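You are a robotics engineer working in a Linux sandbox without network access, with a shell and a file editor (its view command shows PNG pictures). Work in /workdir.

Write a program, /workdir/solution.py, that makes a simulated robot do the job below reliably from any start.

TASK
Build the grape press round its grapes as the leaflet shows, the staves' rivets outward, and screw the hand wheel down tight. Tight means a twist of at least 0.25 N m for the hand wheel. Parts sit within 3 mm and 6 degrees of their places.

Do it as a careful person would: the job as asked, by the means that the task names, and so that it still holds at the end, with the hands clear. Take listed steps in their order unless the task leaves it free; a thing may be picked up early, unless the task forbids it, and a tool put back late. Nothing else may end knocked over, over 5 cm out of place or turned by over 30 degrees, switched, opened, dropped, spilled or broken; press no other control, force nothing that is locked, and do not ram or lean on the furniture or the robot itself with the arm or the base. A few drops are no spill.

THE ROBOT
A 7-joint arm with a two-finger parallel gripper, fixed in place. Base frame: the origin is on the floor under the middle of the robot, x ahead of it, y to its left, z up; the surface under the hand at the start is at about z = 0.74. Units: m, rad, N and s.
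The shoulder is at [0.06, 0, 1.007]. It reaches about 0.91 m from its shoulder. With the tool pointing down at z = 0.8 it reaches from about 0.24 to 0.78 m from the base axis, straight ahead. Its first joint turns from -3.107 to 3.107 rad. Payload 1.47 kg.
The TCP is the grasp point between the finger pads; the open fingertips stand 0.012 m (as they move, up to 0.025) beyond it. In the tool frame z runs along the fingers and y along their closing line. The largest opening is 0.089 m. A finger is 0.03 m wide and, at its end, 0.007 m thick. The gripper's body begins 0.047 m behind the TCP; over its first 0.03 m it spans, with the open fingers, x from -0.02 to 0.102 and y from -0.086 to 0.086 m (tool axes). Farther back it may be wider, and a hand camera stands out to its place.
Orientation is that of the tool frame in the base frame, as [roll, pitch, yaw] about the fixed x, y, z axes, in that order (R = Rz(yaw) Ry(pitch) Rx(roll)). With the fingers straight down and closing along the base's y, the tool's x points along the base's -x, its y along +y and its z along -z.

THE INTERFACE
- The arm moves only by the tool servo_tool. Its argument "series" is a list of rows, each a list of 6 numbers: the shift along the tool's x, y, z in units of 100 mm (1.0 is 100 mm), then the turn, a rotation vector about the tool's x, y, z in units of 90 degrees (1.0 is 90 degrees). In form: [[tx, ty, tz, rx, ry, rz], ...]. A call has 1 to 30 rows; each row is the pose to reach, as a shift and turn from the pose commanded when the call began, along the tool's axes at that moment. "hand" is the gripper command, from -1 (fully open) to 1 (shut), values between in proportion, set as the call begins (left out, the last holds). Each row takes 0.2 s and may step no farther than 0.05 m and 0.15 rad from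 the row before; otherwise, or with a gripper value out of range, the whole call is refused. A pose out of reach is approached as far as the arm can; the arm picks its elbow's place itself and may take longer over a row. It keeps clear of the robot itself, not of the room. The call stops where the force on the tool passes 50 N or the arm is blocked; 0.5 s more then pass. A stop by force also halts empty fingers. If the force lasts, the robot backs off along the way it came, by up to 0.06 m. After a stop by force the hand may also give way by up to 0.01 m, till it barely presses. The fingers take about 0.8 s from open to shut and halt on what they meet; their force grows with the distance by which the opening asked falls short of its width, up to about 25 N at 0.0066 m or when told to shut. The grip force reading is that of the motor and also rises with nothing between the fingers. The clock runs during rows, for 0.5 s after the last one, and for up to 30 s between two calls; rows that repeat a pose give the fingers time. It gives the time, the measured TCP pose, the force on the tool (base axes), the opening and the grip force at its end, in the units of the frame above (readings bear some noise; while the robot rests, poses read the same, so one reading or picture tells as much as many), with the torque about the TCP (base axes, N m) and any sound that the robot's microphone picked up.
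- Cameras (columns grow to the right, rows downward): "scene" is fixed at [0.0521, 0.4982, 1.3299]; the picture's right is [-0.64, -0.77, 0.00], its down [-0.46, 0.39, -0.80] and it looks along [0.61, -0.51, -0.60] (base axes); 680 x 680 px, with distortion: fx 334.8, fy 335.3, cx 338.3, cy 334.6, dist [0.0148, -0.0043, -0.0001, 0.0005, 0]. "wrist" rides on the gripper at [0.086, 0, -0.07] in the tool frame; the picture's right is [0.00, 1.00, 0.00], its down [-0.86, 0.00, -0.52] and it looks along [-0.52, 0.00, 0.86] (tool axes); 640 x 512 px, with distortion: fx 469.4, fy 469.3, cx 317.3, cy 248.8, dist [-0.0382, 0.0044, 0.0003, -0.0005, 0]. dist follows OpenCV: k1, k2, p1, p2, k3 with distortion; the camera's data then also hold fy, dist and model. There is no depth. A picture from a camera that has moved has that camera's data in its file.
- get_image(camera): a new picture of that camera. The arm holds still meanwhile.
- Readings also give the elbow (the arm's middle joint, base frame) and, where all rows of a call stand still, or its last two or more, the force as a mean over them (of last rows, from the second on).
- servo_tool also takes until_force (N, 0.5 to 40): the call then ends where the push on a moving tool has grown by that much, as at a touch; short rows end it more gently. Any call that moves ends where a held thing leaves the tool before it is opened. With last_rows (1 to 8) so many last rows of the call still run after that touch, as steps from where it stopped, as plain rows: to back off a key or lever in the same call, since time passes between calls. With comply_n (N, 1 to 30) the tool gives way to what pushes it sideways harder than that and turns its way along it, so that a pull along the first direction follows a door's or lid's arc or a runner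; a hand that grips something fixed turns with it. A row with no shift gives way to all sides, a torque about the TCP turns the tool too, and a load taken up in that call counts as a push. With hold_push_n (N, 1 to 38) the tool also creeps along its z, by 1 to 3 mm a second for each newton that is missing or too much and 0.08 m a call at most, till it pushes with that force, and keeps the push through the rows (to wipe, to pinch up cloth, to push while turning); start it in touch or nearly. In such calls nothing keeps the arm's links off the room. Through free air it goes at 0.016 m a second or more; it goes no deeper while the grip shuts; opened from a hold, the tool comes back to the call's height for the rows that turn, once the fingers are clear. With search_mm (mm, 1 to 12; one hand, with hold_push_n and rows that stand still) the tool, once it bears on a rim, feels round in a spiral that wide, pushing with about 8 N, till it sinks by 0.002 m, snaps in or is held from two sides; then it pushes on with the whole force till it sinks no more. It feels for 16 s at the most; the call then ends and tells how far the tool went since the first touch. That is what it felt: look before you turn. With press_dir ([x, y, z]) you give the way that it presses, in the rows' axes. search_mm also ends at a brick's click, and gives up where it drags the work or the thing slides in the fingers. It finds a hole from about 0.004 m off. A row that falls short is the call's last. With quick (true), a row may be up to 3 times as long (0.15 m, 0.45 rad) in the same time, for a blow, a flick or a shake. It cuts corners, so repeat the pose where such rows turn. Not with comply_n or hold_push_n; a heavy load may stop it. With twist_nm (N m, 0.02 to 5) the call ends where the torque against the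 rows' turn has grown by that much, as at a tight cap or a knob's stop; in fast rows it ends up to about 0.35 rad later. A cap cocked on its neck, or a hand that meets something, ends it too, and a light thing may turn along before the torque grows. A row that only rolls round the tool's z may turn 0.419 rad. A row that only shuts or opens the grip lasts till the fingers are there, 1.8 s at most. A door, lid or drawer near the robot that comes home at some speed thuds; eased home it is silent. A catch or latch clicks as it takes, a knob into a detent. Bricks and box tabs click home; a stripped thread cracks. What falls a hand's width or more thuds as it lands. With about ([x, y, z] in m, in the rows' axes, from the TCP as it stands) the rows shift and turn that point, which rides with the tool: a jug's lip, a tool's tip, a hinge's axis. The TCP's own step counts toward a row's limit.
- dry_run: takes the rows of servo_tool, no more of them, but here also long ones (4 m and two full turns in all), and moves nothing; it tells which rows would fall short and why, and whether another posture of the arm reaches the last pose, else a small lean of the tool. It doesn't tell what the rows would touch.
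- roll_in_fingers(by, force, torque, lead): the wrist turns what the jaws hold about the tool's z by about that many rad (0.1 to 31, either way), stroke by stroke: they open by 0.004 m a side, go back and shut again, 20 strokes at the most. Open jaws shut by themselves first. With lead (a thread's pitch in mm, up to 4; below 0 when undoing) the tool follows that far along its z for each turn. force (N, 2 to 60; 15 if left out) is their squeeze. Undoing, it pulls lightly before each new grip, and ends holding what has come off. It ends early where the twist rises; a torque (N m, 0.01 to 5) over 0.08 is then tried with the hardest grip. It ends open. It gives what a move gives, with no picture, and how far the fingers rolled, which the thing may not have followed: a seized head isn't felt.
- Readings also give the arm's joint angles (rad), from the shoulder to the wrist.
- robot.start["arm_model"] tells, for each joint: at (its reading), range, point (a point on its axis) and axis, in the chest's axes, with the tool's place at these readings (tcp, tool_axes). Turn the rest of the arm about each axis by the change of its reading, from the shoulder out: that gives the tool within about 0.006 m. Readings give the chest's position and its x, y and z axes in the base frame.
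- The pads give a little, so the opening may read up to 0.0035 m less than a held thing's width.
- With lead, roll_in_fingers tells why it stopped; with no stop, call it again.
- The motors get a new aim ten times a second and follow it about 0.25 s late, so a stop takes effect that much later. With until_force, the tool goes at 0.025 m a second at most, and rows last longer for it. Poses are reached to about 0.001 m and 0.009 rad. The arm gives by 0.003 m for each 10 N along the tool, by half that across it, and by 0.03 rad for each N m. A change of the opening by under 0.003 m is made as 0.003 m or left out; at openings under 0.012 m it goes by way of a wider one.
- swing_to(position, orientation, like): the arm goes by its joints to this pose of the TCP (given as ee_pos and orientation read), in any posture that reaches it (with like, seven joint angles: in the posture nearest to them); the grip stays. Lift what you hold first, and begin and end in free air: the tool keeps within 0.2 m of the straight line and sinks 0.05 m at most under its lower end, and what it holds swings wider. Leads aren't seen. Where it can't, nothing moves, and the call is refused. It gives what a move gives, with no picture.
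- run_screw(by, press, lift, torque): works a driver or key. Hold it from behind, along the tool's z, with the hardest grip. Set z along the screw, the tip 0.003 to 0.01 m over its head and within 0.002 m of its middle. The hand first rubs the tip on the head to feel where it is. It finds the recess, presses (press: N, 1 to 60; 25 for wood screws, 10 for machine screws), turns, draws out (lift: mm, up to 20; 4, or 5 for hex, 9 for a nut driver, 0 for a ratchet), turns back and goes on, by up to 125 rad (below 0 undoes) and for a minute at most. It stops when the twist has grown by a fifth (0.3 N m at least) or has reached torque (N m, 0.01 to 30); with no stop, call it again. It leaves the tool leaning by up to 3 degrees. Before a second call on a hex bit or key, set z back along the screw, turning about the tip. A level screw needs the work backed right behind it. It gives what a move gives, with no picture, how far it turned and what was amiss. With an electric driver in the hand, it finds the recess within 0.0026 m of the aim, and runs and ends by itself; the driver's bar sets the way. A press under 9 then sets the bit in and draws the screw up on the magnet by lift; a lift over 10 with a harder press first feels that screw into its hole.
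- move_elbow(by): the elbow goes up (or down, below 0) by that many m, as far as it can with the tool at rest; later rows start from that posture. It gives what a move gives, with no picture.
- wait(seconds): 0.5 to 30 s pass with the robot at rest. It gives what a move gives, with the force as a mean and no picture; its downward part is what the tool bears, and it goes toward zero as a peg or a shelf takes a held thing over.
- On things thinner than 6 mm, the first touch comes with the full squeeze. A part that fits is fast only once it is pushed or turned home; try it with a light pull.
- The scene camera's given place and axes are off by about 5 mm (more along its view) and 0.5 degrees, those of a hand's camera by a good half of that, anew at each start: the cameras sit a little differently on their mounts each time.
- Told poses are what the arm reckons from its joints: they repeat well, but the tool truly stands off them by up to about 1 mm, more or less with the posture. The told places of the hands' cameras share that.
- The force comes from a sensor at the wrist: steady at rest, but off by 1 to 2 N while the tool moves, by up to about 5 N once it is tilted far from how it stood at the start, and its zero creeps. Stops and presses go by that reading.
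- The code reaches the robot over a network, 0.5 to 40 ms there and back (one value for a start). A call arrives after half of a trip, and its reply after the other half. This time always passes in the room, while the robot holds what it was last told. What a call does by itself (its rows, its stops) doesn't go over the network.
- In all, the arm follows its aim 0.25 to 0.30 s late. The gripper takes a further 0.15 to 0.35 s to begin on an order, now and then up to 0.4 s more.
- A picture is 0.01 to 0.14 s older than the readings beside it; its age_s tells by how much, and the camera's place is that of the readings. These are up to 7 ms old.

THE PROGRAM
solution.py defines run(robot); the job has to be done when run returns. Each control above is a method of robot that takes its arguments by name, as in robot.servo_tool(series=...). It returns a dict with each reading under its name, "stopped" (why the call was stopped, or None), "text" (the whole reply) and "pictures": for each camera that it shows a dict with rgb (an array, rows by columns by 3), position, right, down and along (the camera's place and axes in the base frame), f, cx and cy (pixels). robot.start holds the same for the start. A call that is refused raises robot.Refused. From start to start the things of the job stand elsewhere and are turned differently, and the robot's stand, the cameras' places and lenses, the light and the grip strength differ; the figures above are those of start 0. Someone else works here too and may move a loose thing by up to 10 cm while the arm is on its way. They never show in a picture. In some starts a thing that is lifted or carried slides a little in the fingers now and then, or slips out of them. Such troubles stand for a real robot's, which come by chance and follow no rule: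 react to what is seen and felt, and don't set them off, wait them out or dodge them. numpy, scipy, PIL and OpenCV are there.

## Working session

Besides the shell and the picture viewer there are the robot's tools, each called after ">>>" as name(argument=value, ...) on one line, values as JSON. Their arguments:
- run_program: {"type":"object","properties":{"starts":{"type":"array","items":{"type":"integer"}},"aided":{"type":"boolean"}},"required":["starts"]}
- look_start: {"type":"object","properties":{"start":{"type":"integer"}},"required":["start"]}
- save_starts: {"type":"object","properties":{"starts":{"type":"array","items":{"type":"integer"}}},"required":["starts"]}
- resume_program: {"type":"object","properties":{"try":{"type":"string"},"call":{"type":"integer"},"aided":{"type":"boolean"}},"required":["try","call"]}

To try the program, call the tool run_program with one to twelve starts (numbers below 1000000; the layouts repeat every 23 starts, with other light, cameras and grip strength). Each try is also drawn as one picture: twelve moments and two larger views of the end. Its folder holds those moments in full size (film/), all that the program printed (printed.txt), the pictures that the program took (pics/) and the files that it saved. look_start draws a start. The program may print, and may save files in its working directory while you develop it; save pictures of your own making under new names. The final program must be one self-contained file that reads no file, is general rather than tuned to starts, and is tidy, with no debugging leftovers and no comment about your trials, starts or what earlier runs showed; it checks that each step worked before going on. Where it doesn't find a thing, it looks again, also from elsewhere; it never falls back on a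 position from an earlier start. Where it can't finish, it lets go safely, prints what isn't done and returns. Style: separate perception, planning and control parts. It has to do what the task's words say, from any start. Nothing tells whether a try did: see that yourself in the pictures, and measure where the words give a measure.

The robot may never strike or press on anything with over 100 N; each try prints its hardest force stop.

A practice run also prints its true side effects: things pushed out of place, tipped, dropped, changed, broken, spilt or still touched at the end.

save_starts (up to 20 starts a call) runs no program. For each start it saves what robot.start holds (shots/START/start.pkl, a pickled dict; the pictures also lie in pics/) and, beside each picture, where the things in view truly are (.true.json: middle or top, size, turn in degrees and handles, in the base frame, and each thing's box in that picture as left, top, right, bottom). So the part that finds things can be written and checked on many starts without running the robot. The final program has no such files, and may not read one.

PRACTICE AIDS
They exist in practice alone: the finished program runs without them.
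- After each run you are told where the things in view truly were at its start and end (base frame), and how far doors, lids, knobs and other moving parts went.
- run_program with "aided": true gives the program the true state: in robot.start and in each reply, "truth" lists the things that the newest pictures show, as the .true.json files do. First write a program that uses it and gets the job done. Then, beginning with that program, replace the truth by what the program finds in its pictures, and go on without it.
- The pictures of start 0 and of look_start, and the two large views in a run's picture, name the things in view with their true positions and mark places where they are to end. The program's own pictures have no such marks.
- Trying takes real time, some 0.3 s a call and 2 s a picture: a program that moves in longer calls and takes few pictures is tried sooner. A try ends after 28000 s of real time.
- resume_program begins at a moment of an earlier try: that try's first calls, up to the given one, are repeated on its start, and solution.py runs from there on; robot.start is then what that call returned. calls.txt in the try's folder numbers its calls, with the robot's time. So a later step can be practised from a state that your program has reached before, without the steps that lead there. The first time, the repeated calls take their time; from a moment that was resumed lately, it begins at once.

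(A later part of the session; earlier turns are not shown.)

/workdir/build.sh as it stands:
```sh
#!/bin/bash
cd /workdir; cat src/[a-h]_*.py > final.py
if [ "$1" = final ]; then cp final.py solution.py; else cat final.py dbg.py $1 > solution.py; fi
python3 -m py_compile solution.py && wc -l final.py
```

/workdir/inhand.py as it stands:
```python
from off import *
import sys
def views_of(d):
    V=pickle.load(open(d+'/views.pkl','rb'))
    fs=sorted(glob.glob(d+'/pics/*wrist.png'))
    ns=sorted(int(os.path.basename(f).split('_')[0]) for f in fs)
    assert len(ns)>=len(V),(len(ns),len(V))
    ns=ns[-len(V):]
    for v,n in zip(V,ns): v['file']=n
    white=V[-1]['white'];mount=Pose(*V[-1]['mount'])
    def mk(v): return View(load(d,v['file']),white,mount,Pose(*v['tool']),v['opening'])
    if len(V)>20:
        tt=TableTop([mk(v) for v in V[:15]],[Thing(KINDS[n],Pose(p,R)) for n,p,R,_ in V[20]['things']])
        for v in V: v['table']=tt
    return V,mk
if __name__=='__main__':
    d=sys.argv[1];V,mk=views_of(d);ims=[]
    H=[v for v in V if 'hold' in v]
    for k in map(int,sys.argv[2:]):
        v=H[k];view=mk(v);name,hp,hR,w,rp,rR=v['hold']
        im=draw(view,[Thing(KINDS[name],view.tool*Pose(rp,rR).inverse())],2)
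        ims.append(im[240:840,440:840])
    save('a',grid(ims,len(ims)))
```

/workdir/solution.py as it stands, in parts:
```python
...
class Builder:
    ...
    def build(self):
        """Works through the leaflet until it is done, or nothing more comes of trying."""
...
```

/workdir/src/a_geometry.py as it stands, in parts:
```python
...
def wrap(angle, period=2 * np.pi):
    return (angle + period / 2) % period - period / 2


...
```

```bash
cd /workdir && sed -n 1,60p src/a_geometry.py && grep -n "wrap" src/*.py dbg.py | head; sed -n 2540,2581p solution.py
```

```text
"""Builds the grape press: staves, hoop, half plates, blocks, washer and hand wheel."""
from contextlib import contextmanager
from dataclasses import dataclass, replace
from functools import cached_property, lru_cache
from itertools import islice, product, takewhile

import cv2
import numpy as np
from scipy import ndimage
from scipy.spatial import ConvexHull
from scipy.spatial.transform import Rotation

MM = 0.001
X, Y, UP = np.eye(3)


# ======================================================================================
# Geometry
# ======================================================================================

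def turn(vector):
    return Rotation.from_rotvec(vector).as_matrix()


def turn_vector(matrix):
    return Rotation.from_matrix(matrix).as_rotvec()


def wrap(angle, period=2 * np.pi):
    return (angle + period / 2) % period - period / 2


def heading(angle):
    return np.array([np.cos(angle), np.sin(angle), 0.0])


def unit(vectors):
    return vectors / np.maximum(np.linalg.norm(vectors, axis=-1, keepdims=True), 1e-12)


class Pose:
    """A rigid transform: axes R (as columns) and origin p."""

    def __init__(self, p=(0, 0, 0), R=None):
        self.p = np.array(p, float)
        self.R = np.eye(3) if R is None else np.array(R, float)

    @staticmethod
    def flat(x, y, z, yaw=0.0):
        return Pose((x, y, z), turn(UP * yaw))

    @staticmethod
    def twist(six):
        return Pose(six[:3], turn(six[3:]))

    def __mul__(self, other):
        return Pose(self.R @ other.p + self.p, self.R @ other.R)

    def __call__(self, points):
        return np.asarray(points, float) @ self.R.T + self.p
src/a_geometry.py:29:def wrap(angle, period=2 * np.pi):
dbg.py:26:def _wrap(o,name,after):
dbg.py:34:_wrap(Scout,'__init__',_init)
dbg.py:35:_wrap(Finder,'near',lambda r,s,k,g,reach,sw: len(s.views)<3 and f'{k.name} {r[0]:.2f} {D(r[1],g)}')
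dbg.py:36:_wrap(Finder,'anywhere',lambda r,s,k,*a: f'{k.name} '+' '.join(f'{x:.2f}{F(p)}' for x,p in r[:3]))
dbg.py:41:_wrap(globals(),'hold_seen',_hs)
dbg.py:42:_wrap(globals(),'calibrate',lambda r,*a: f'{F(r[0])} {(r[1].p*1e3).round(1)} {(turn_vector(r[1].R)*1e3).round(1)} {r[2]:.2f}')
dbg.py:43:_wrap(globals(),'rivets_seen',lambda r,*a: f'{r:.2f}')
dbg.py:44:_wrap(Planner,'next_move',lambda r,s,t,*a: f'{t.kind.name} '+('NONE' if r is None else f'from {F(t.pose)} lean {lean_of(r.grip.tool):.2f} roll {roll_of(r.grip.tool):.1f} open {r.grip.opening*1e3:.0f} esc {np.round(r.grip.escape,3)} to {F(r.goal)} drop {r.drop*1e3:.0f} {"ASIDE" if r.place is None else ""}{"SLIDE" if r.slides else ""}'))
dbg.py:45:_wrap(Builder,'height_left',lambda r,*a: f'left {r*1e3:.1f}')
                raise Impasse("the hand wheel is on its thread, but didn't come down tight")

    @staticmethod
    def over_spindle(move, height):
        """The upright tool at that height over the wheel's place."""
        return Pose(move.goal(UP * height), tool_axes(azimuth(move.goal.p)))

    def height_left(self, move):
        """Feels with the shut fingers how far over its place the wheel stands."""
        arm = self.arm
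        top = self.over_spindle(move, 2 * WHEEL.shape.half_size[2] + fingertip(0.0))
        arm.move(top.raised(25 * MM))
        arm.set_fingers(0.0)
        arm.touch(top.raised(-5 * MM), self.TOUCH)
        left = arm.pose.p[2] - top.p[2]
        arm.move(top.raised(25 * MM))
        arm.set_fingers(move.grip.width + 18 * MM)
        return left

    def takes_twist(self, grip):
        """Whether the wheel, gripped hard and turned little by little, bears the twist."""
        arm, free, twist = self.arm, self.arm.twist, 0.0
        arm.set_fingers(0.0)
        for _ in range(25 if abs(arm.opening - grip.width) < 3.5 * MM else 0):
            arm.follow([arm.aim * Pose.flat(0, 0, 0, 0.005)] * 2)
            twist = arm.twist - free
            if twist > self.TIGHT:
                break
        arm.set_fingers(grip.width + 14 * MM)
        return twist > self.TIGHT


def run(robot):
    builder = Builder(robot)
    try:
        builder.build()
    except Exception as trouble:      # whatever it is, the hand has to let go and get clear
        print(f"Stopped: {trouble}")
    with noting_setbacks("withdrawing"):
        builder.withdraw()
    missing = [step.kind.name for step in builder.room.open_steps()]
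    print(f"Not done: {', '.join(missing)}." if missing else "The press is built and tight.")
```

```bash
cd /workdir && cp -r src /tmp/src_bak11 && python3 - <<'EOF'
import re
p='src/a_geometry.py';s=open(p).read()
s=s.replace('''def wrap(angle, period=2 * np.pi):
    return (angle + period / 2) % period - period / 2


''','');open(p,'w').write(s)
p='src/c_perception.py';s=open(p).read()
s=re.sub(r'\btrials\b','probes',s);open(p,'w').write(s)
EOF
grep -n "[^_]wrap(" dbg.py; ./build.sh final; python3 /tmp/unused.py; grep -n probes solution.py
```

```text
2577 final.py
unused run 2568
1093:    def rough_poses(self, count=20000, kept=40, probes=30):
1105:            steps = random.normal(size=(kept, probes, 6)) * stride * (random.random((kept, probes, 6)) < 0.5)
1108:            axes = turn(steps[..., 3:].reshape(-1, 3) * 1.5 / shape.radius) @ axes.repeat(probes, axis=0)
1109:            scores = self.scores(middles, axes).reshape(kept, probes)
1110:            best = np.arange(kept) * probes + scores.argmax(axis=1)
```

>>> run_program(starts=[300,301,302,303,304,305,306,307,308,309,310,311], aided=false)

```text
start 300: the program ran to its end; ended at 944 s after 403 calls; force stops 0; side effects: none; picture: runs/042_start300/film.png
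truly, at the start (base frame, m): oak stave middle [0.616, 0.283, 0.807], turned 87.0 degrees; oak stave middle [0.613, 0.234, 0.807], turned 87.0 degrees; oak stave middle [0.61, 0.184, 0.807], turned 87.0 degrees; oak stave middle [0.674, 0.28, 0.807], turned 87.0 degrees; oak stave middle [0.671, 0.23, 0.807], turned 87.0 degrees; oak stave middle [0.668, 0.18, 0.807], turned 87.0 degrees; oak stave middle [0.642, -0.196, 0.807], turned -76.0 degrees; oak stave middle [0.654, -0.245, 0.807], turned -76.0 degrees; oak stave middle [0.667, -0.293, 0.807], turned -76.0 degrees; oak stave middle [0.698, -0.182, 0.807], turned -76.0 degrees; oak stave middle [0.711, -0.23, 0.807], turned -76.0 degrees; oak stave middle [0.723, -0.279, 0.807], turned -76.0 degrees; press hoop middle [0.459, 0.271, 0.748], turned -80.0 degrees; half plate middle [0.437, -0.11, 0.758], turned -129.0 degrees; dark block middle [0.56, -0.235, 0.752], turned 134.0 degrees; half plate middle [0.422, -0.274, 0.758], turned -60.0 degrees
truly, at the end (base frame, m): oak stave middle [0.635, 0.06, 0.831], turned 60.0 degrees; oak stave middle [0.566, 0.06, 0.831], turned 120.0 degrees; oak stave middle [0.6, 0.069, 0.831], turned 90.0 degrees; oak stave middle [0.531, 0.001, 0.831], turned 180.0 degrees; oak stave middle [0.66, 0.035, 0.831], turned 30.0 degrees; oak stave middle [0.54, 0.035, 0.831], turned 150.0 degrees; oak stave middle [0.6, -0.069, 0.831], turned -91.0 degrees; oak stave middle [0.565, -0.06, 0.831], turned -120.0 degrees; oak stave middle [0.54, -0.035, 0.831], turned -150.0 degrees; oak stave middle [0.635, -0.06, 0.831], turned -60.0 degrees; oak stave middle [0.66, -0.034, 0.831], turned -30.0 degrees; oak stave middle [0.669, 0.001, 0.831], turned 0.0 degrees; press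 hoop middle [0.601, 0.001, 0.864], turned -90.0 degrees; half plate middle [0.6, -0.031, 0.864], turned -90.0 degrees; dark block middle [0.625, 0.0, 0.874], turned -91.0 degrees; half plate middle [0.6, 0.031, 0.864], turned 90.0 degrees
The press is built and tight.

start 301: the program ran to its end; ended at 915 s after 401 calls; force stops 0; side effects: none; picture: runs/042_start301/film.png
truly, at the start (base frame, m): oak stave middle [0.582, 0.28, 0.807], turned 114.0 degrees; oak stave middle [0.602, 0.234, 0.807], turned 114.0 degrees; oak stave middle [0.622, 0.189, 0.807], turned 114.0 degrees; oak stave middle [0.635, 0.303, 0.807], turned 114.0 degrees; oak stave middle [0.655, 0.258, 0.807], turned 114.0 degrees; oak stave middle [0.675, 0.212, 0.807], turned 114.0 degrees; oak stave middle [0.537, -0.108, 0.807], turned -89.0 degrees; oak stave middle [0.537, -0.158, 0.807], turned -89.0 degrees; oak stave middle [0.538, -0.208, 0.807], turned -89.0 degrees; oak stave middle [0.595, -0.107, 0.807], turned -89.0 degrees; oak stave middle [0.595, -0.157, 0.807], turned -89.0 degrees; oak stave middle [0.596, -0.207, 0.807], turned -89.0 degrees; press hoop middle [0.43, 0.291, 0.748], turned -90.0 degrees; half plate middle [0.37, -0.023, 0.758], turned -118.0 degrees; dark block middle [0.408, -0.21, 0.752], turned -19.0 degrees; half plate middle [0.402, -0.134, 0.758], turned -96.0 degrees
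truly, at the end (base frame, m): oak stave middle [0.515, 0.11, 0.831], turned 119.0 degrees; oak stave middle [0.55, 0.12, 0.831], turned 90.0 degrees; oak stave middle [0.585, 0.11, 0.831], turned 60.0 degrees; oak stave middle [0.61, 0.085, 0.831], turned 29.0 degrees; oak stave middle [0.49, 0.085, 0.831], turned 150.0 degrees; oak stave middle [0.481, 0.05, 0.831], turned -180.0 degrees; oak stave middle [0.55, -0.02, 0.831], turned -91.0 degrees; oak stave middle [0.515, -0.011, 0.831], turned -120.0 degrees; oak stave middle [0.585, -0.01, 0.831], turned -60.0 degrees; oak stave middle [0.61, 0.015, 0.831], turned -30.0 degrees; oak stave middle [0.49, 0.015, 0.831], turned -150.0 degrees; oak stave middle [0.619, 0.05, 0.831], turned 0.0 degrees; press hoop middle [0.55, 0.05, 0.864], turned -91.0 degrees; half plate middle [0.55, 0.02, 0.864], turned -89.0 degrees; dark block middle [0.525, 0.05, 0.874], turned 90.0 degrees; half plate middle [0.55, 0.08, 0.864], turned 90.0 degrees
half plate: the fingers closed to 0 mm
The press is built and tight.

start 302: the program ran to its end; ended at 918 s after 391 calls; force stops 0; side effects: none; picture: runs/042_start302/film.png
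truly, at the start (base frame, m): oak stave middle [0.583, 0.214, 0.807], turned 64.0 degrees; oak stave middle [0.561, 0.169, 0.807], turned 64.0 degrees; oak stave middle [0.539, 0.124, 0.807], turned 64.0 degrees; oak stave middle [0.635, 0.188, 0.807], turned 64.0 degrees; oak stave middle [0.613, 0.143, 0.807], turned 64.0 degrees; oak stave middle [0.591, 0.099, 0.807], turned 64.0 degrees; oak stave middle [0.53, -0.225, 0.807], turned -70.0 degrees; oak stave middle [0.547, -0.272, 0.807], turned -70.0 degrees; oak stave middle [0.564, -0.319, 0.807], turned -70.0 degrees; oak stave middle [0.585, -0.206, 0.807], turned -70.0 degrees; oak stave middle [0.602, -0.253, 0.807], turned -70.0 degrees; oak stave middle [0.619, -0.3, 0.807], turned -70.0 degrees; press hoop middle [0.328, 0.227, 0.748], turned -99.0 degrees; half plate middle [0.345, -0.133, 0.758], turned 130.0 degrees; dark block middle [0.301, -0.332, 0.752], turned -122.0 degrees; half plate middle [0.407, -0.325, 0.758], turned 175.0 degrees
truly, at the end (base frame, m): oak stave middle [0.56, -0.015, 0.831], turned 30.0 degrees; oak stave middle [0.465, 0.011, 0.831], turned 120.0 degrees; oak stave middle [0.5, 0.02, 0.831], turned 90.0 degrees; oak stave middle [0.569, -0.05, 0.831], turned 0.0 degrees; oak stave middle [0.44, -0.015, 0.831], turned 150.0 degrees; oak stave middle [0.535, 0.01, 0.831], turned 60.0 degrees; oak stave middle [0.5, -0.119, 0.831], turned -90.0 degrees; oak stave middle [0.466, -0.11, 0.831], turned -120.0 degrees; oak stave middle [0.44, -0.084, 0.831], turned -150.0 degrees; oak stave middle [0.535, -0.11, 0.831], turned -60.0 degrees; oak stave middle [0.56, -0.084, 0.831], turned -30.0 degrees; oak stave middle [0.43, -0.05, 0.831], turned -179.0 degrees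; press hoop middle [0.501, -0.049, 0.864], turned -92.0 degrees; half plate middle [0.5, -0.02, 0.864], turned 90.0 degrees; dark block middle [0.477, -0.05, 0.874], turned -90.0 degrees; half plate middle [0.5, -0.08, 0.864], turned -90.0 degrees
The press is built and tight.

start 303: the program ran to its end; ended at 1026 s after 458 calls; force stops 0; side effects: none; picture: runs/042_start303/film.png
truly, at the start (base frame, m): oak stave middle [0.495, 0.426, 0.807], turned 99.0 degrees; oak stave middle [0.502, 0.376, 0.807], turned 99.0 degrees; oak stave middle [0.51, 0.327, 0.807], turned 99.0 degrees; oak stave middle [0.552, 0.435, 0.807], turned 99.0 degrees; oak stave middle [0.56, 0.385, 0.807], turned 99.0 degrees; oak stave middle [0.567, 0.336, 0.807], turned 99.0 degrees; oak stave middle [0.535, 0.085, 0.807], turned -89.0 degrees; oak stave middle [0.536, 0.035, 0.807], turned -89.0 degrees; oak stave middle [0.536, -0.015, 0.807], turned -89.0 degrees; oak stave middle [0.593, 0.086, 0.807], turned -89.0 degrees; oak stave middle [0.594, 0.036, 0.807], turned -89.0 degrees; oak stave middle [0.594, -0.014, 0.807], turned -89.0 degrees; press hoop middle [0.326, 0.443, 0.748], turned -163.0 degrees; half plate middle [0.341, 0.088, 0.758], turned 94.0 degrees; dark block middle [0.351, -0.195, 0.752], turned -64.0 degrees; half plate middle [0.359, -0.024, 0.758], turned 84.0 degrees
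truly, at the end (base frame, m): oak stave middle [0.5, 0.269, 0.831], turned 91.0 degrees; oak stave middle [0.44, 0.235, 0.831], turned 150.0 degrees; oak stave middle [0.465, 0.26, 0.831], turned 121.0 degrees; oak stave middle [0.56, 0.234, 0.831], turned 30.0 degrees; oak stave middle [0.43, 0.2, 0.831], turned -180.0 degrees; oak stave middle [0.535, 0.26, 0.831], turned 60.0 degrees; oak stave middle [0.56, 0.165, 0.831], turned -30.0 degrees; oak stave middle [0.5, 0.131, 0.831], turned -90.0 degrees; oak stave middle [0.534, 0.14, 0.831], turned -59.0 degrees; oak stave middle [0.44, 0.165, 0.831], turned -150.0 degrees; oak stave middle [0.569, 0.2, 0.831], turned 0.0 degrees; oak stave middle [0.465, 0.14, 0.831], turned -120.0 degrees; press hoop middle [0.501, 0.2, 0.864], turned 91.0 degrees; half plate middle [0.5, 0.23, 0.864], turned 89.0 degrees; dark block middle [0.475, 0.2, 0.874], turned 90.0 degrees; half plate middle [0.501, 0.17, 0.864], turned -89.0 degrees
washer: the part left the fingers
The press is built and tight.

start 304: the program ran to its end; ended at 982 s after 444 calls; force stops 0; side effects: none; picture: runs/042_start304/film.png
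truly, at the start (base frame, m): oak stave middle [0.692, 0.345, 0.807], turned 59.0 degrees; oak stave middle [0.666, 0.303, 0.807], turned 59.0 degrees; oak stave middle [0.64, 0.26, 0.807], turned 59.0 degrees; oak stave middle [0.741, 0.315, 0.807], turned 59.0 degrees; oak stave middle [0.715, 0.273, 0.807], turned 59.0 degrees; oak stave middle [0.69, 0.23, 0.807], turned 59.0 degrees; oak stave middle [0.642, -0.108, 0.807], turned -88.0 degrees; oak stave middle [0.643, -0.158, 0.807], turned -88.0 degrees; oak stave middle [0.645, -0.208, 0.807], turned -88.0 degrees; oak stave middle [0.7, -0.106, 0.807], turned -88.0 degrees; oak stave middle [0.701, -0.156, 0.807], turned -88.0 degrees; oak stave middle [0.703, -0.206, 0.807], turned -88.0 degrees; press hoop middle [0.486, 0.283, 0.748], turned -85.0 degrees; half plate middle [0.459, -0.059, 0.758], turned 157.0 degrees; dark block middle [0.536, -0.194, 0.752], turned -56.0 degrees; half plate middle [0.557, -0.368, 0.758], turned 15.0 degrees
truly, at the end (base frame, m): oak stave middle [0.66, 0.085, 0.831], turned 30.0 degrees; oak stave middle [0.635, 0.11, 0.831], turned 60.0 degrees; oak stave middle [0.6, 0.12, 0.831], turned 90.0 degrees; oak stave middle [0.53, 0.051, 0.831], turned 180.0 degrees; oak stave middle [0.54, 0.085, 0.831], turned 150.0 degrees; oak stave middle [0.565, 0.111, 0.831], turned 120.0 degrees; oak stave middle [0.6, -0.019, 0.831], turned -90.0 degrees; oak stave middle [0.566, -0.01, 0.831], turned -120.0 degrees; oak stave middle [0.635, -0.009, 0.831], turned -60.0 degrees; oak stave middle [0.66, 0.016, 0.831], turned -30.0 degrees; oak stave middle [0.54, 0.015, 0.831], turned -150.0 degrees; oak stave middle [0.669, 0.051, 0.831], turned 0.0 degrees; press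 hoop middle [0.6, 0.051, 0.864], turned -91.0 degrees; half plate middle [0.601, 0.08, 0.864], turned 90.0 degrees; dark block middle [0.575, 0.052, 0.874], turned 90.0 degrees; half plate middle [0.6, 0.02, 0.864], turned -90.0 degrees
cross block: it doesn't go in
The press is built and tight.

start 305: the program ran to its end; ended at 1025 s after 433 calls; force stops 0; side effects: none; picture: runs/042_start305/film.png
truly, at the start (base frame, m): oak stave middle [0.517, 0.454, 0.807], turned 94.0 degrees; oak stave middle [0.521, 0.404, 0.807], turned 94.0 degrees; oak stave middle [0.524, 0.354, 0.807], turned 94.0 degrees; oak stave middle [0.575, 0.458, 0.807], turned 94.0 degrees; oak stave middle [0.579, 0.408, 0.807], turned 94.0 degrees; oak stave middle [0.582, 0.359, 0.807], turned 94.0 degrees; oak stave middle [0.462, 0.003, 0.807], turned -102.0 degrees; oak stave middle [0.452, -0.046, 0.807], turned -102.0 degrees; oak stave middle [0.441, -0.095, 0.807], turned -102.0 degrees; oak stave middle [0.519, -0.01, 0.807], turned -102.0 degrees; oak stave middle [0.508, -0.059, 0.807], turned -102.0 degrees; oak stave middle [0.497, -0.107, 0.807], turned -102.0 degrees; press hoop middle [0.354, 0.382, 0.748], turned 16.0 degrees; half plate middle [0.316, -0.018, 0.758], turned -115.0 degrees; dark block middle [0.582, -0.022, 0.752], turned 84.0 degrees; half plate middle [0.392, -0.375, 0.758], turned 118.0 degrees
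truly, at the end (base frame, m): oak stave middle [0.486, 0.211, 0.831], turned 60.0 degrees; oak stave middle [0.45, 0.219, 0.831], turned 90.0 degrees; oak stave middle [0.415, 0.211, 0.831], turned 120.0 degrees; oak stave middle [0.511, 0.185, 0.831], turned 30.0 degrees; oak stave middle [0.381, 0.15, 0.831], turned -180.0 degrees; oak stave middle [0.39, 0.185, 0.831], turned 150.0 degrees; oak stave middle [0.415, 0.09, 0.831], turned -120.0 degrees; oak stave middle [0.485, 0.09, 0.831], turned -60.0 degrees; oak stave middle [0.45, 0.081, 0.831], turned -90.0 degrees; oak stave middle [0.39, 0.116, 0.831], turned -150.0 degrees; oak stave middle [0.52, 0.15, 0.831], turned 0.0 degrees; oak stave middle [0.51, 0.116, 0.831], turned -29.0 degrees; press hoop middle [0.452, 0.151, 0.864], turned -87.0 degrees; half plate middle [0.45, 0.181, 0.864], turned 91.0 degrees; dark block middle [0.425, 0.151, 0.874], turned 91.0 degrees; half plate middle [0.45, 0.119, 0.864], turned -90.0 degrees
half plate: the part left the fingers
The press is built and tight.

start 306: the program ran to its end; ended at 911 s after 387 calls; force stops 0; side effects: none; picture: runs/042_start306/film.png
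truly, at the start (base frame, m): oak stave middle [0.602, 0.229, 0.807], turned 90.0 degrees; oak stave middle [0.602, 0.179, 0.807], turned 90.0 degrees; oak stave middle [0.602, 0.129, 0.807], turned 90.0 degrees; oak stave middle [0.66, 0.229, 0.807], turned 90.0 degrees; oak stave middle [0.66, 0.179, 0.807], turned 90.0 degrees; oak stave middle [0.66, 0.129, 0.807], turned 90.0 degrees; oak stave middle [0.634, -0.207, 0.807], turned -103.0 degrees; oak stave middle [0.622, -0.256, 0.807], turned -103.0 degrees; oak stave middle [0.611, -0.304, 0.807], turned -103.0 degrees; oak stave middle [0.69, -0.22, 0.807], turned -103.0 degrees; oak stave middle [0.679, -0.269, 0.807], turned -103.0 degrees; oak stave middle [0.668, -0.318, 0.807], turned -103.0 degrees; press hoop middle [0.439, 0.24, 0.748], turned -163.0 degrees; half plate middle [0.44, -0.148, 0.758], turned -93.0 degrees; dark block middle [0.526, -0.295, 0.752], turned 65.0 degrees; half plate middle [0.398, -0.269, 0.758], turned 112.0 degrees
truly, at the end (base frame, m): oak stave middle [0.585, 0.06, 0.831], turned 60.0 degrees; oak stave middle [0.515, 0.06, 0.831], turned 120.0 degrees; oak stave middle [0.55, 0.069, 0.831], turned 90.0 degrees; oak stave middle [0.48, 0.001, 0.831], turned -180.0 degrees; oak stave middle [0.61, 0.035, 0.831], turned 30.0 degrees; oak stave middle [0.49, 0.035, 0.831], turned 150.0 degrees; oak stave middle [0.55, -0.069, 0.831], turned -90.0 degrees; oak stave middle [0.515, -0.06, 0.831], turned -120.0 degrees; oak stave middle [0.585, -0.06, 0.831], turned -60.0 degrees; oak stave middle [0.491, -0.034, 0.831], turned -150.0 degrees; oak stave middle [0.61, -0.034, 0.831], turned -30.0 degrees; oak stave middle [0.619, 0.001, 0.831], turned 0.0 degrees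; press hoop middle [0.55, 0.0, 0.864], turned 90.0 degrees; half plate middle [0.55, -0.031, 0.864], turned -90.0 degrees; dark block middle [0.575, 0.002, 0.874], turned -89.0 degrees; half plate middle [0.55, 0.03, 0.864], turned 90.0 degrees
The press is built and tight.

start 307: the program ran to its end; ended at 937 s after 407 calls; force stops 0; side effects: none; picture: runs/042_start307/film.png
truly, at the start (base frame, m): oak stave middle [0.629, 0.368, 0.807], turned 82.0 degrees; oak stave middle [0.621, 0.318, 0.807], turned 82.0 degrees; oak stave middle [0.614, 0.269, 0.807], turned 82.0 degrees; oak stave middle [0.686, 0.359, 0.807], turned 82.0 degrees; oak stave middle [0.679, 0.31, 0.807], turned 82.0 degrees; oak stave middle [0.671, 0.26, 0.807], turned 82.0 degrees; oak stave middle [0.63, -0.002, 0.807], turned -103.0 degrees; oak stave middle [0.619, -0.05, 0.807], turned -103.0 degrees; oak stave middle [0.608, -0.099, 0.807], turned -103.0 degrees; oak stave middle [0.687, -0.015, 0.807], turned -103.0 degrees; oak stave middle [0.676, -0.063, 0.807], turned -103.0 degrees; oak stave middle [0.665, -0.112, 0.807], turned -103.0 degrees; press hoop middle [0.408, 0.261, 0.748], turned 127.0 degrees; half plate middle [0.497, -0.088, 0.758], turned 76.0 degrees; dark block middle [0.395, -0.087, 0.752], turned -96.0 degrees; half plate middle [0.476, -0.216, 0.758], turned -22.0 degrees
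truly, at the end (base frame, m): oak stave middle [0.585, 0.16, 0.831], turned 60.0 degrees; oak stave middle [0.55, 0.17, 0.831], turned 90.0 degrees; oak stave middle [0.515, 0.16, 0.831], turned 120.0 degrees; oak stave middle [0.48, 0.101, 0.831], turned -180.0 degrees; oak stave middle [0.61, 0.135, 0.831], turned 30.0 degrees; oak stave middle [0.49, 0.135, 0.831], turned 150.0 degrees; oak stave middle [0.515, 0.04, 0.831], turned -120.0 degrees; oak stave middle [0.585, 0.04, 0.831], turned -59.0 degrees; oak stave middle [0.55, 0.031, 0.831], turned -90.0 degrees; oak stave middle [0.619, 0.101, 0.831], turned 0.0 degrees; oak stave middle [0.49, 0.065, 0.831], turned -150.0 degrees; oak stave middle [0.61, 0.066, 0.831], turned -30.0 degrees; press hoop middle [0.55, 0.101, 0.864], turned 90.0 degrees; half plate middle [0.551, 0.07, 0.864], turned -89.0 degrees; dark block middle [0.525, 0.101, 0.874], turned 90.0 degrees; half plate middle [0.551, 0.131, 0.864], turned 90.0 degrees
cross block: the fingers closed to 0 mm
The press is built and tight.

start 308: the program ran to its end; ended at 1066 s after 457 calls; force stops 0; side effects: none; picture: runs/042_start308/film.png
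truly, at the start (base frame, m): oak stave middle [0.613, 0.218, 0.807], turned 102.0 degrees; oak stave middle [0.623, 0.169, 0.807], turned 102.0 degrees; oak stave middle [0.634, 0.121, 0.807], turned 102.0 degrees; oak stave middle [0.67, 0.23, 0.807], turned 102.0 degrees; oak stave middle [0.68, 0.181, 0.807], turned 102.0 degrees; oak stave middle [0.69, 0.133, 0.807], turned 102.0 degrees; oak stave middle [0.669, -0.111, 0.807], turned -96.0 degrees; oak stave middle [0.664, -0.161, 0.807], turned -96.0 degrees; oak stave middle [0.659, -0.211, 0.807], turned -96.0 degrees; oak stave middle [0.726, -0.117, 0.807], turned -96.0 degrees; oak stave middle [0.721, -0.167, 0.807], turned -96.0 degrees; oak stave middle [0.716, -0.217, 0.807], turned -96.0 degrees; press hoop middle [0.486, 0.262, 0.748], turned 92.0 degrees; half plate middle [0.403, -0.188, 0.758], turned 170.0 degrees; dark block middle [0.503, -0.256, 0.752], turned -62.0 degrees; half plate middle [0.498, -0.381, 0.758], turned -110.0 degrees
truly, at the end (base frame, m): oak stave middle [0.635, 0.061, 0.831], turned 60.0 degrees; oak stave middle [0.565, 0.061, 0.831], turned 120.0 degrees; oak stave middle [0.6, 0.069, 0.831], turned 90.0 degrees; oak stave middle [0.531, 0.0, 0.831], turned 180.0 degrees; oak stave middle [0.66, 0.035, 0.831], turned 30.0 degrees; oak stave middle [0.54, 0.035, 0.831], turned 150.0 degrees; oak stave middle [0.6, -0.07, 0.831], turned -90.0 degrees; oak stave middle [0.565, -0.06, 0.831], turned -120.0 degrees; oak stave middle [0.635, -0.06, 0.831], turned -60.0 degrees; oak stave middle [0.54, -0.035, 0.831], turned -150.0 degrees; oak stave middle [0.66, -0.034, 0.831], turned -30.0 degrees; oak stave middle [0.669, 0.001, 0.831], turned 0.0 degrees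; press hoop middle [0.6, 0.0, 0.864], turned 89.0 degrees; half plate middle [0.601, -0.029, 0.864], turned -90.0 degrees; dark block middle [0.625, 0.0, 0.874], turned 90.0 degrees; half plate middle [0.601, 0.032, 0.864], turned 90.0 degrees
hand wheel: the part left the fingers
looking round: there is no clear path
looking round: there is no clear path
looking round: there is no clear path
looking round: there is no clear path
looking round: there is no clear path
looking round: there is no clear path
hand wheel: no grip was found
The press is built and tight.

start 309: the program ran to its end; ended at 927 s after 397 calls; force stops 0; side effects: none; picture: runs/042_start309/film.png
truly, at the start (base frame, m): oak stave middle [0.59, 0.39, 0.807], turned 76.0 degrees; oak stave middle [0.578, 0.342, 0.807], turned 76.0 degrees; oak stave middle [0.566, 0.293, 0.807], turned 76.0 degrees; oak stave middle [0.646, 0.376, 0.807], turned 76.0 degrees; oak stave middle [0.634, 0.328, 0.807], turned 76.0 degrees; oak stave middle [0.622, 0.279, 0.807], turned 76.0 degrees; oak stave middle [0.628, -0.021, 0.807], turned -121.0 degrees; oak stave middle [0.602, -0.063, 0.807], turned -121.0 degrees; oak stave middle [0.576, -0.106, 0.807], turned -121.0 degrees; oak stave middle [0.677, -0.051, 0.807], turned -121.0 degrees; oak stave middle [0.651, -0.094, 0.807], turned -121.0 degrees; oak stave middle [0.625, -0.136, 0.807], turned -121.0 degrees; press hoop middle [0.415, 0.305, 0.748], turned -104.0 degrees; half plate middle [0.411, 0.015, 0.758], turned 38.0 degrees; dark block middle [0.617, -0.219, 0.752], turned -170.0 degrees; half plate middle [0.407, -0.108, 0.758], turned 79.0 degrees
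truly, at the end (base frame, m): oak stave middle [0.585, 0.16, 0.831], turned 60.0 degrees; oak stave middle [0.55, 0.169, 0.831], turned 90.0 degrees; oak stave middle [0.515, 0.16, 0.831], turned 120.0 degrees; oak stave middle [0.48, 0.1, 0.831], turned -180.0 degrees; oak stave middle [0.61, 0.135, 0.831], turned 30.0 degrees; oak stave middle [0.49, 0.135, 0.831], turned 151.0 degrees; oak stave middle [0.515, 0.04, 0.831], turned -120.0 degrees; oak stave middle [0.585, 0.04, 0.831], turned -59.0 degrees; oak stave middle [0.55, 0.031, 0.831], turned -90.0 degrees; oak stave middle [0.619, 0.1, 0.831], turned 0.0 degrees; oak stave middle [0.49, 0.065, 0.831], turned -150.0 degrees; oak stave middle [0.61, 0.066, 0.831], turned -30.0 degrees; press hoop middle [0.549, 0.1, 0.864], turned -91.0 degrees; half plate middle [0.55, 0.131, 0.864], turned 90.0 degrees; dark block middle [0.576, 0.101, 0.874], turned -90.0 degrees; half plate middle [0.551, 0.07, 0.864], turned -90.0 degrees
The press is built and tight.

start 310: the program ran to its end; ended at 1006 s after 438 calls; force stops 0; side effects: none; picture: runs/042_start310/film.png
truly, at the start (base frame, m): oak stave middle [0.621, 0.321, 0.807], turned 100.0 degrees; oak stave middle [0.629, 0.272, 0.807], turned 100.0 degrees; oak stave middle [0.638, 0.222, 0.807], turned 100.0 degrees; oak stave middle [0.678, 0.331, 0.807], turned 100.0 degrees; oak stave middle [0.686, 0.282, 0.807], turned 100.0 degrees; oak stave middle [0.695, 0.232, 0.807], turned 100.0 degrees; oak stave middle [0.637, -0.115, 0.807], turned -57.0 degrees; oak stave middle [0.665, -0.157, 0.807], turned -57.0 degrees; oak stave middle [0.692, -0.199, 0.807], turned -57.0 degrees; oak stave middle [0.686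, -0.083, 0.807], turned -57.0 degrees; oak stave middle [0.713, -0.125, 0.807], turned -57.0 degrees; oak stave middle [0.741, -0.167, 0.807], turned -57.0 degrees; press hoop middle [0.492, 0.33, 0.748], turned 93.0 degrees; half plate middle [0.443, -0.082, 0.758], turned 7.0 degrees; dark block middle [0.619, -0.37, 0.752], turned 128.0 degrees; half plate middle [0.806, -0.335, 0.758], turned -124.0 degrees
truly, at the end (base frame, m): oak stave middle [0.54, 0.135, 0.831], turned 150.0 degrees; oak stave middle [0.6, 0.169, 0.831], turned 90.0 degrees; oak stave middle [0.565, 0.16, 0.831], turned 121.0 degrees; oak stave middle [0.531, 0.101, 0.831], turned -180.0 degrees; oak stave middle [0.66, 0.135, 0.831], turned 30.0 degrees; oak stave middle [0.635, 0.16, 0.831], turned 60.0 degrees; oak stave middle [0.6, 0.031, 0.831], turned -90.0 degrees; oak stave middle [0.634, 0.041, 0.831], turned -60.0 degrees; oak stave middle [0.66, 0.066, 0.831], turned -30.0 degrees; oak stave middle [0.565, 0.04, 0.831], turned -120.0 degrees; oak stave middle [0.54, 0.065, 0.831], turned -150.0 degrees; oak stave middle [0.669, 0.101, 0.831], turned 0.0 degrees; press hoop middle [0.601, 0.101, 0.864], turned 89.0 degrees; half plate middle [0.599, 0.13, 0.864], turned 89.0 degrees; dark block middle [0.625, 0.099, 0.874], turned -90.0 degrees; half plate middle [0.6, 0.069, 0.864], turned -90.0 degrees
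washer: the part left the fingers
The press is built and tight.

start 311: the program ran to its end; ended at 977 s after 429 calls; force stops 0; side effects: none; picture: runs/042_start311/film.png
truly, at the start (base frame, m): oak stave middle [0.639, 0.223, 0.807], turned 63.0 degrees; oak stave middle [0.616, 0.179, 0.807], turned 63.0 degrees; oak stave middle [0.594, 0.134, 0.807], turned 63.0 degrees; oak stave middle [0.691, 0.197, 0.807], turned 63.0 degrees; oak stave middle [0.668, 0.153, 0.807], turned 63.0 degrees; oak stave middle [0.645, 0.108, 0.807], turned 63.0 degrees; oak stave middle [0.597, -0.227, 0.807], turned -63.0 degrees; oak stave middle [0.619, -0.272, 0.807], turned -63.0 degrees; oak stave middle [0.641, -0.317, 0.807], turned -63.0 degrees; oak stave middle [0.648, -0.202, 0.807], turned -63.0 degrees; oak stave middle [0.671, -0.246, 0.807], turned -63.0 degrees; oak stave middle [0.693, -0.291, 0.807], turned -63.0 degrees; press hoop middle [0.392, 0.161, 0.748], turned 79.0 degrees; half plate middle [0.397, -0.111, 0.758], turned -104.0 degrees; dark block middle [0.563, -0.418, 0.752], turned -85.0 degrees; half plate middle [0.435, -0.276, 0.758], turned -141.0 degrees
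truly, at the end (base frame, m): oak stave middle [0.49, 0.035, 0.831], turned 150.0 degrees; oak stave middle [0.515, 0.06, 0.831], turned 120.0 degrees; oak stave middle [0.55, 0.07, 0.831], turned 90.0 degrees; oak stave middle [0.619, 0.0, 0.831], turned 0.0 degrees; oak stave middle [0.61, 0.035, 0.831], turned 30.0 degrees; oak stave middle [0.585, 0.06, 0.831], turned 60.0 degrees; oak stave middle [0.55, -0.069, 0.831], turned -90.0 degrees; oak stave middle [0.515, -0.06, 0.831], turned -120.0 degrees; oak stave middle [0.61, -0.034, 0.831], turned -30.0 degrees; oak stave middle [0.585, -0.06, 0.831], turned -61.0 degrees; oak stave middle [0.49, -0.035, 0.831], turned -150.0 degrees; oak stave middle [0.481, 0.0, 0.831], turned -180.0 degrees; press hoop middle [0.55, 0.001, 0.864], turned 90.0 degrees; half plate middle [0.551, -0.032, 0.864], turned -90.0 degrees; dark block middle [0.526, -0.001, 0.874], turned -90.0 degrees; half plate middle [0.549, 0.03, 0.864], turned 89.0 degrees
half plate: the fingers closed to 0 mm
The press is built and tight.
```

```bash
cd /workdir && ls runs/042_start304 runs/042_start304/film | head -40; cat runs/042_start304/printed.txt
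```

```text
runs/042_start304:
calls.txt
film
film.png
pics
printed.txt
solution.py

runs/042_start304/film:
00_0s.png
01_52s.png
02_85s.png
03_136s.png
04_177s.png
05_221s.png
06_279s.png
07_352s.png
08_442s.png
09_619s.png
10_776s.png
11_982s.png
cross block: it doesn't go in
The press is built and tight.
```

View /workdir/runs/042_start304/film.png

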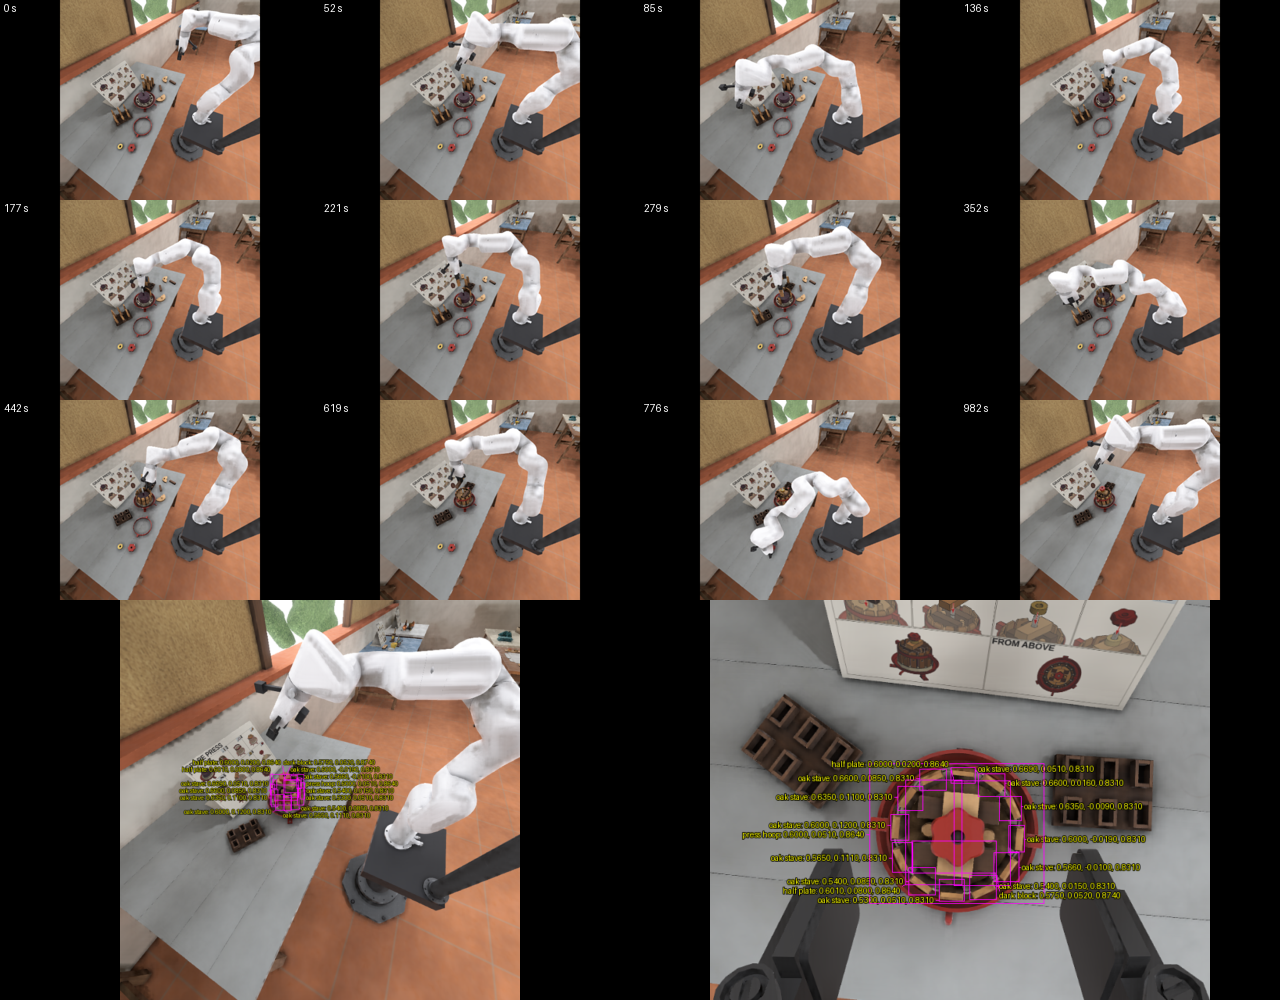

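```bash
cd /workdir && ls runs/042_start304/pics | tail -6; cat t53.py; cat acc.py; cat runs/042_start304/calls.txt | tail -30 | cut -c1-220
```

```text
453_wrist.json
453_wrist.png
461_wrist.json
461_wrist.png
488_wrist.json
488_wrist.png
from inhand import *
ims=[]
for d in sorted(glob.glob(f'runs/{sys.argv[1]}*')):
    V,mk=views_of(d);v=V[-1];view=mk(v);T=[Thing(KINDS[k],Pose(p,R)) for k,p,R,_ in v['things']];press=T[0];o=[]
    for t in T:
        if t.kind in (BRIDGE,BLOCK,WHEEL):
            step=[s for s in STEPS if s.kind is t.kind][0]
            goal=min((press.pose*pl*Pose.flat(0,0,0,f*2*np.pi/t.kind.folds) for pl in step.places for f in range(t.kind.folds)),key=lambda g:np.linalg.norm(g.p-t.pose.p)+0.01*np.linalg.norm(turn_vector(g.R@t.pose.R.T)))
            pose,fit=seat_pose([view],t,[u for u in T if u is not t])
            o.append(f'{t.kind.name[:5]} {np.round((pose.p-goal.p)[:2]*1e3,1)} {np.degrees(wrap(pose.yaw-goal.yaw)):.1f} f{fit:.2f}')
    print(d[5:],' | '.join(o))
    u=view.project(press.pose(UP*0.17)[None])[0].astype(int);ims.append(np.clip(view.rgb*150,0,255).astype(np.uint8)[max(u[1]-200,0):max(u[1]-200,0)+340,u[0]-170:u[0]+170])
save('a',grid([cv2.resize(i,(300,300)) for i in ims],4))
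import pickle,glob,sys,numpy as np
for d in sorted(sum((glob.glob(f'runs/{r}*') for r in sys.argv[1:]),[])):
    V=pickle.load(open(d+'/views.pkl','rb'))
    T=[v['truth'] for v in V if v['truth'] and len(v['truth'])>=16]
    if not T: continue
    T=T[-1];est=V[-1]['things'][0][1]
    S=np.array([t['centre'] for t in T if 'stave' in t['name']]);c=S.mean(0)
    r=np.linalg.norm((S-c)[:,:2],axis=1)*1e3
    out=f"{d[5:]} est-c {((est-c)[:2]*1e3).round(1)} stave r {r.min():.1f}..{r.max():.1f} z {np.ptp(S[:,2])*1e3:.0f} tilt {max(t['tilt'] for t in T if 'stave' in t['name'])}"
    for t in T:
        if 'stave' in t['name']: continue
        p=(np.array(t['centre'])-c)[:2]*1e3
        if 'plate' in t['name']: p[1]-=np.sign(p[1])*30.4
        if 'block' in t['name']: p[0]-=np.sign(p[0])*25
        out+=f" | {t['name'][-5:]} {p.round(1)} {t['yaw']:.0f}"
    print(out)
415 780.8 s servo_tool
416 786.5 s servo_tool
417 786.6 s get_image
418 788.0 s servo_tool
419 791.6 s servo_tool
420 795.1 s servo_tool
421 797.6 s servo_tool
422 800.0 s servo_tool
423 803.3 s servo_tool
424 854.1 s roll_in_fingers
425 906.7 s roll_in_fingers
426 956.7 s roll_in_fingers
427 958.7 s servo_tool
428 959.6 s servo_tool
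429 960.6 s servo_tool
430 961.5 s servo_tool
431 962.4 s servo_tool
432 963.4 s servo_tool
433 964.3 s servo_tool
434 966.0 s servo_tool
435 969.0 s servo_tool
436 970.9 s servo_tool
437 973.1 s servo_tool
438 974.0 s servo_tool
439 976.1 s servo_tool
440 977.4 s servo_tool
441 977.4 s get_image
442 979.2 s servo_tool
443 981.0 s servo_tool
444 981.7 s swing_to
```

```bash
cd /workdir && cat runs/042_start304/pics/488_wrist.json; cat > t54.py <<'EOF'
import sys,glob,json,cv2,numpy as np
ims=[]
for d in sorted(glob.glob(f'runs/{sys.argv[1]}*')):
    f=sorted(glob.glob(d+'/pics/*_wrist.png'),key=lambda s:int(s.split('/')[-1].split('_')[0]))[-1]
    im=cv2.imread(f)
    c=im[60:420,140:500]
    c=cv2.resize(c,(380,380),interpolation=cv2.INTER_CUBIC)
    cv2.putText(c,d[-3:],(5,20),0,0.7,(0,255,255),2)
    ims.append(c)
while len(ims)%4: ims.append(ims[0]*0)
cv2.imwrite('v/a.png',np.vstack([np.hstack(ims[i:i+4]) for i in range(0,len(ims),4)]))
EOF
python3 t54.py 042
```

```text
{"position": [0.6864, 0.0591, 1.1569], "right": [0.0904, -0.9959, 0.0049], "down": [-0.8533, -0.0749, 0.5159], "along": [-0.5134, -0.0509, -0.8567], "f": 469.4, "cx": 317.3, "cy": 248.8, "fy": 469.3, "dist": [-0.0382, 0.0044, 0.0003, -0.0005, 0], "model": "radial", "age_s": 0.043}
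```

View /workdir/v/a.png

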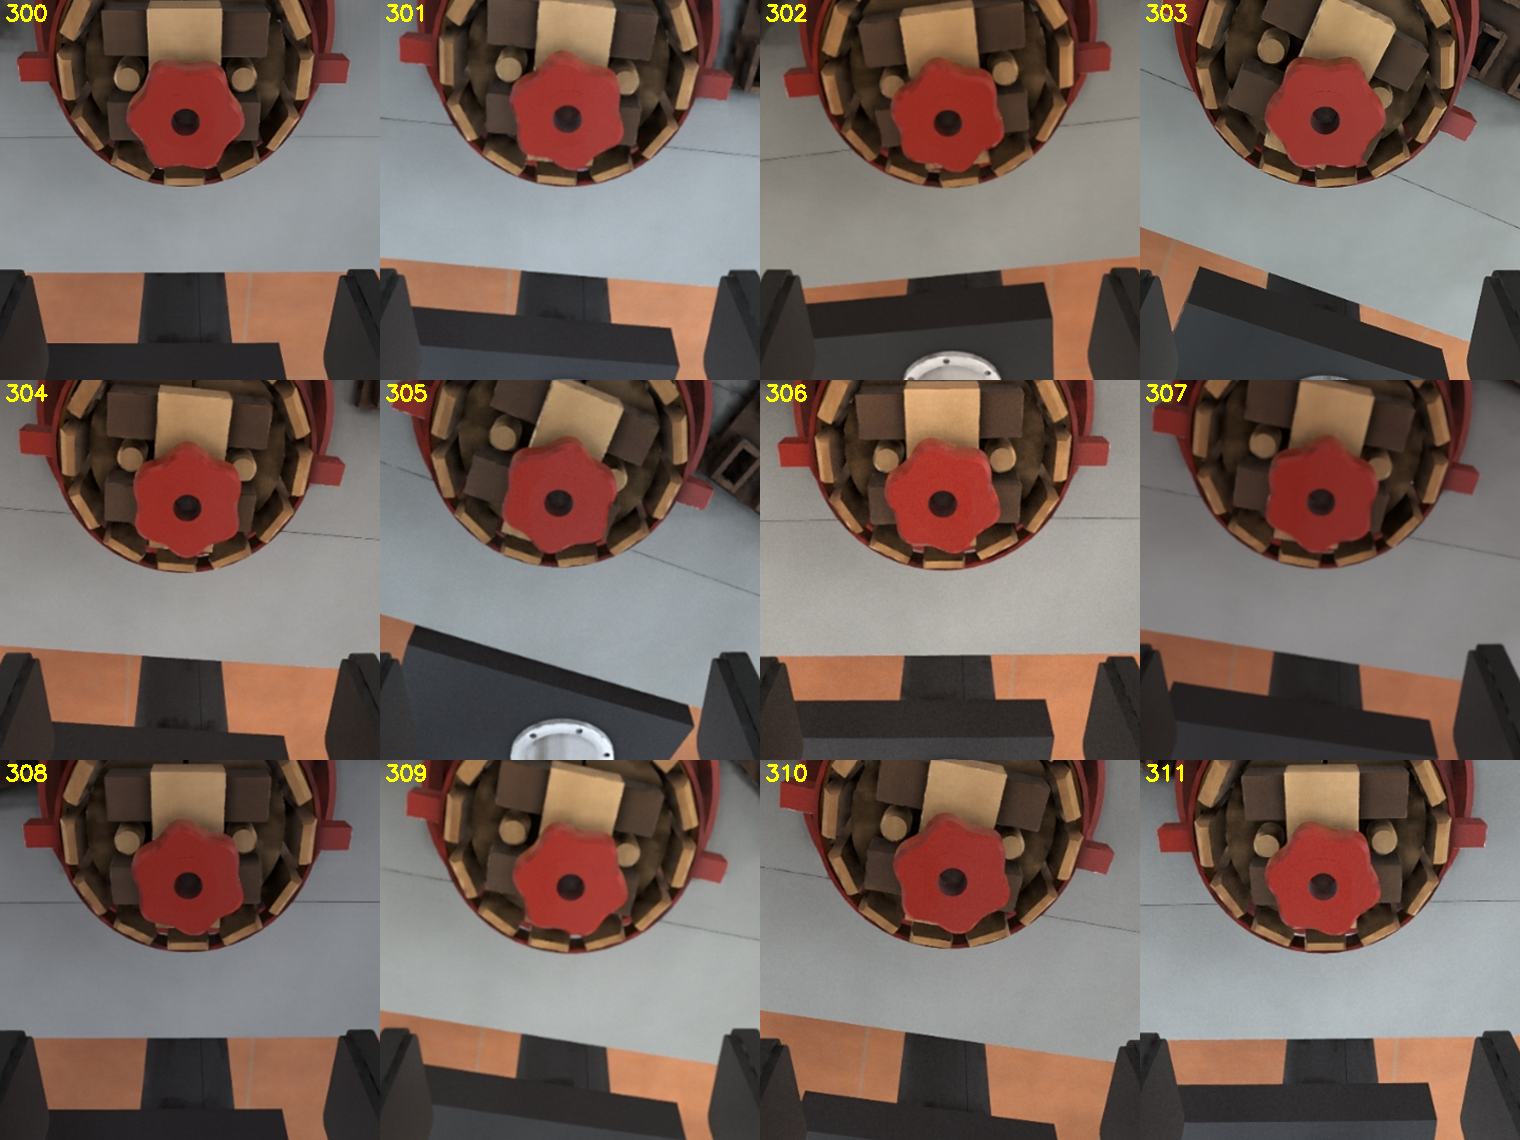

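```bash
cd /workdir && cat > t55.py <<'EOF'
import sys,glob,json,cv2,numpy as np
ims=[]
for d in sys.argv[2:]:
    fs=sorted(glob.glob(f'runs/{d}/pics/*_wrist.png'),key=lambda s:int(s.split('/')[-1].split('_')[0]))[-int(sys.argv[1]):]
    for f in fs:
        c=cv2.resize(cv2.imread(f),(320,256),interpolation=cv2.INTER_AREA)
        cv2.putText(c,d[-3:]+' '+f.split('/')[-1][:3],(5,20),0,0.6,(0,255,255),2)
        ims.append(c)
while len(ims)%5: ims.append(ims[0]*0)
cv2.imwrite('v/a.png',np.vstack([np.hstack(ims[i:i+5]) for i in range(0,len(ims),5)]))
EOF
python3 t55.py 10 042_start303 042_start310; cp v/a.png v/b.png; python3 t55.py 20 042_start308
```

```text
(no output)
```

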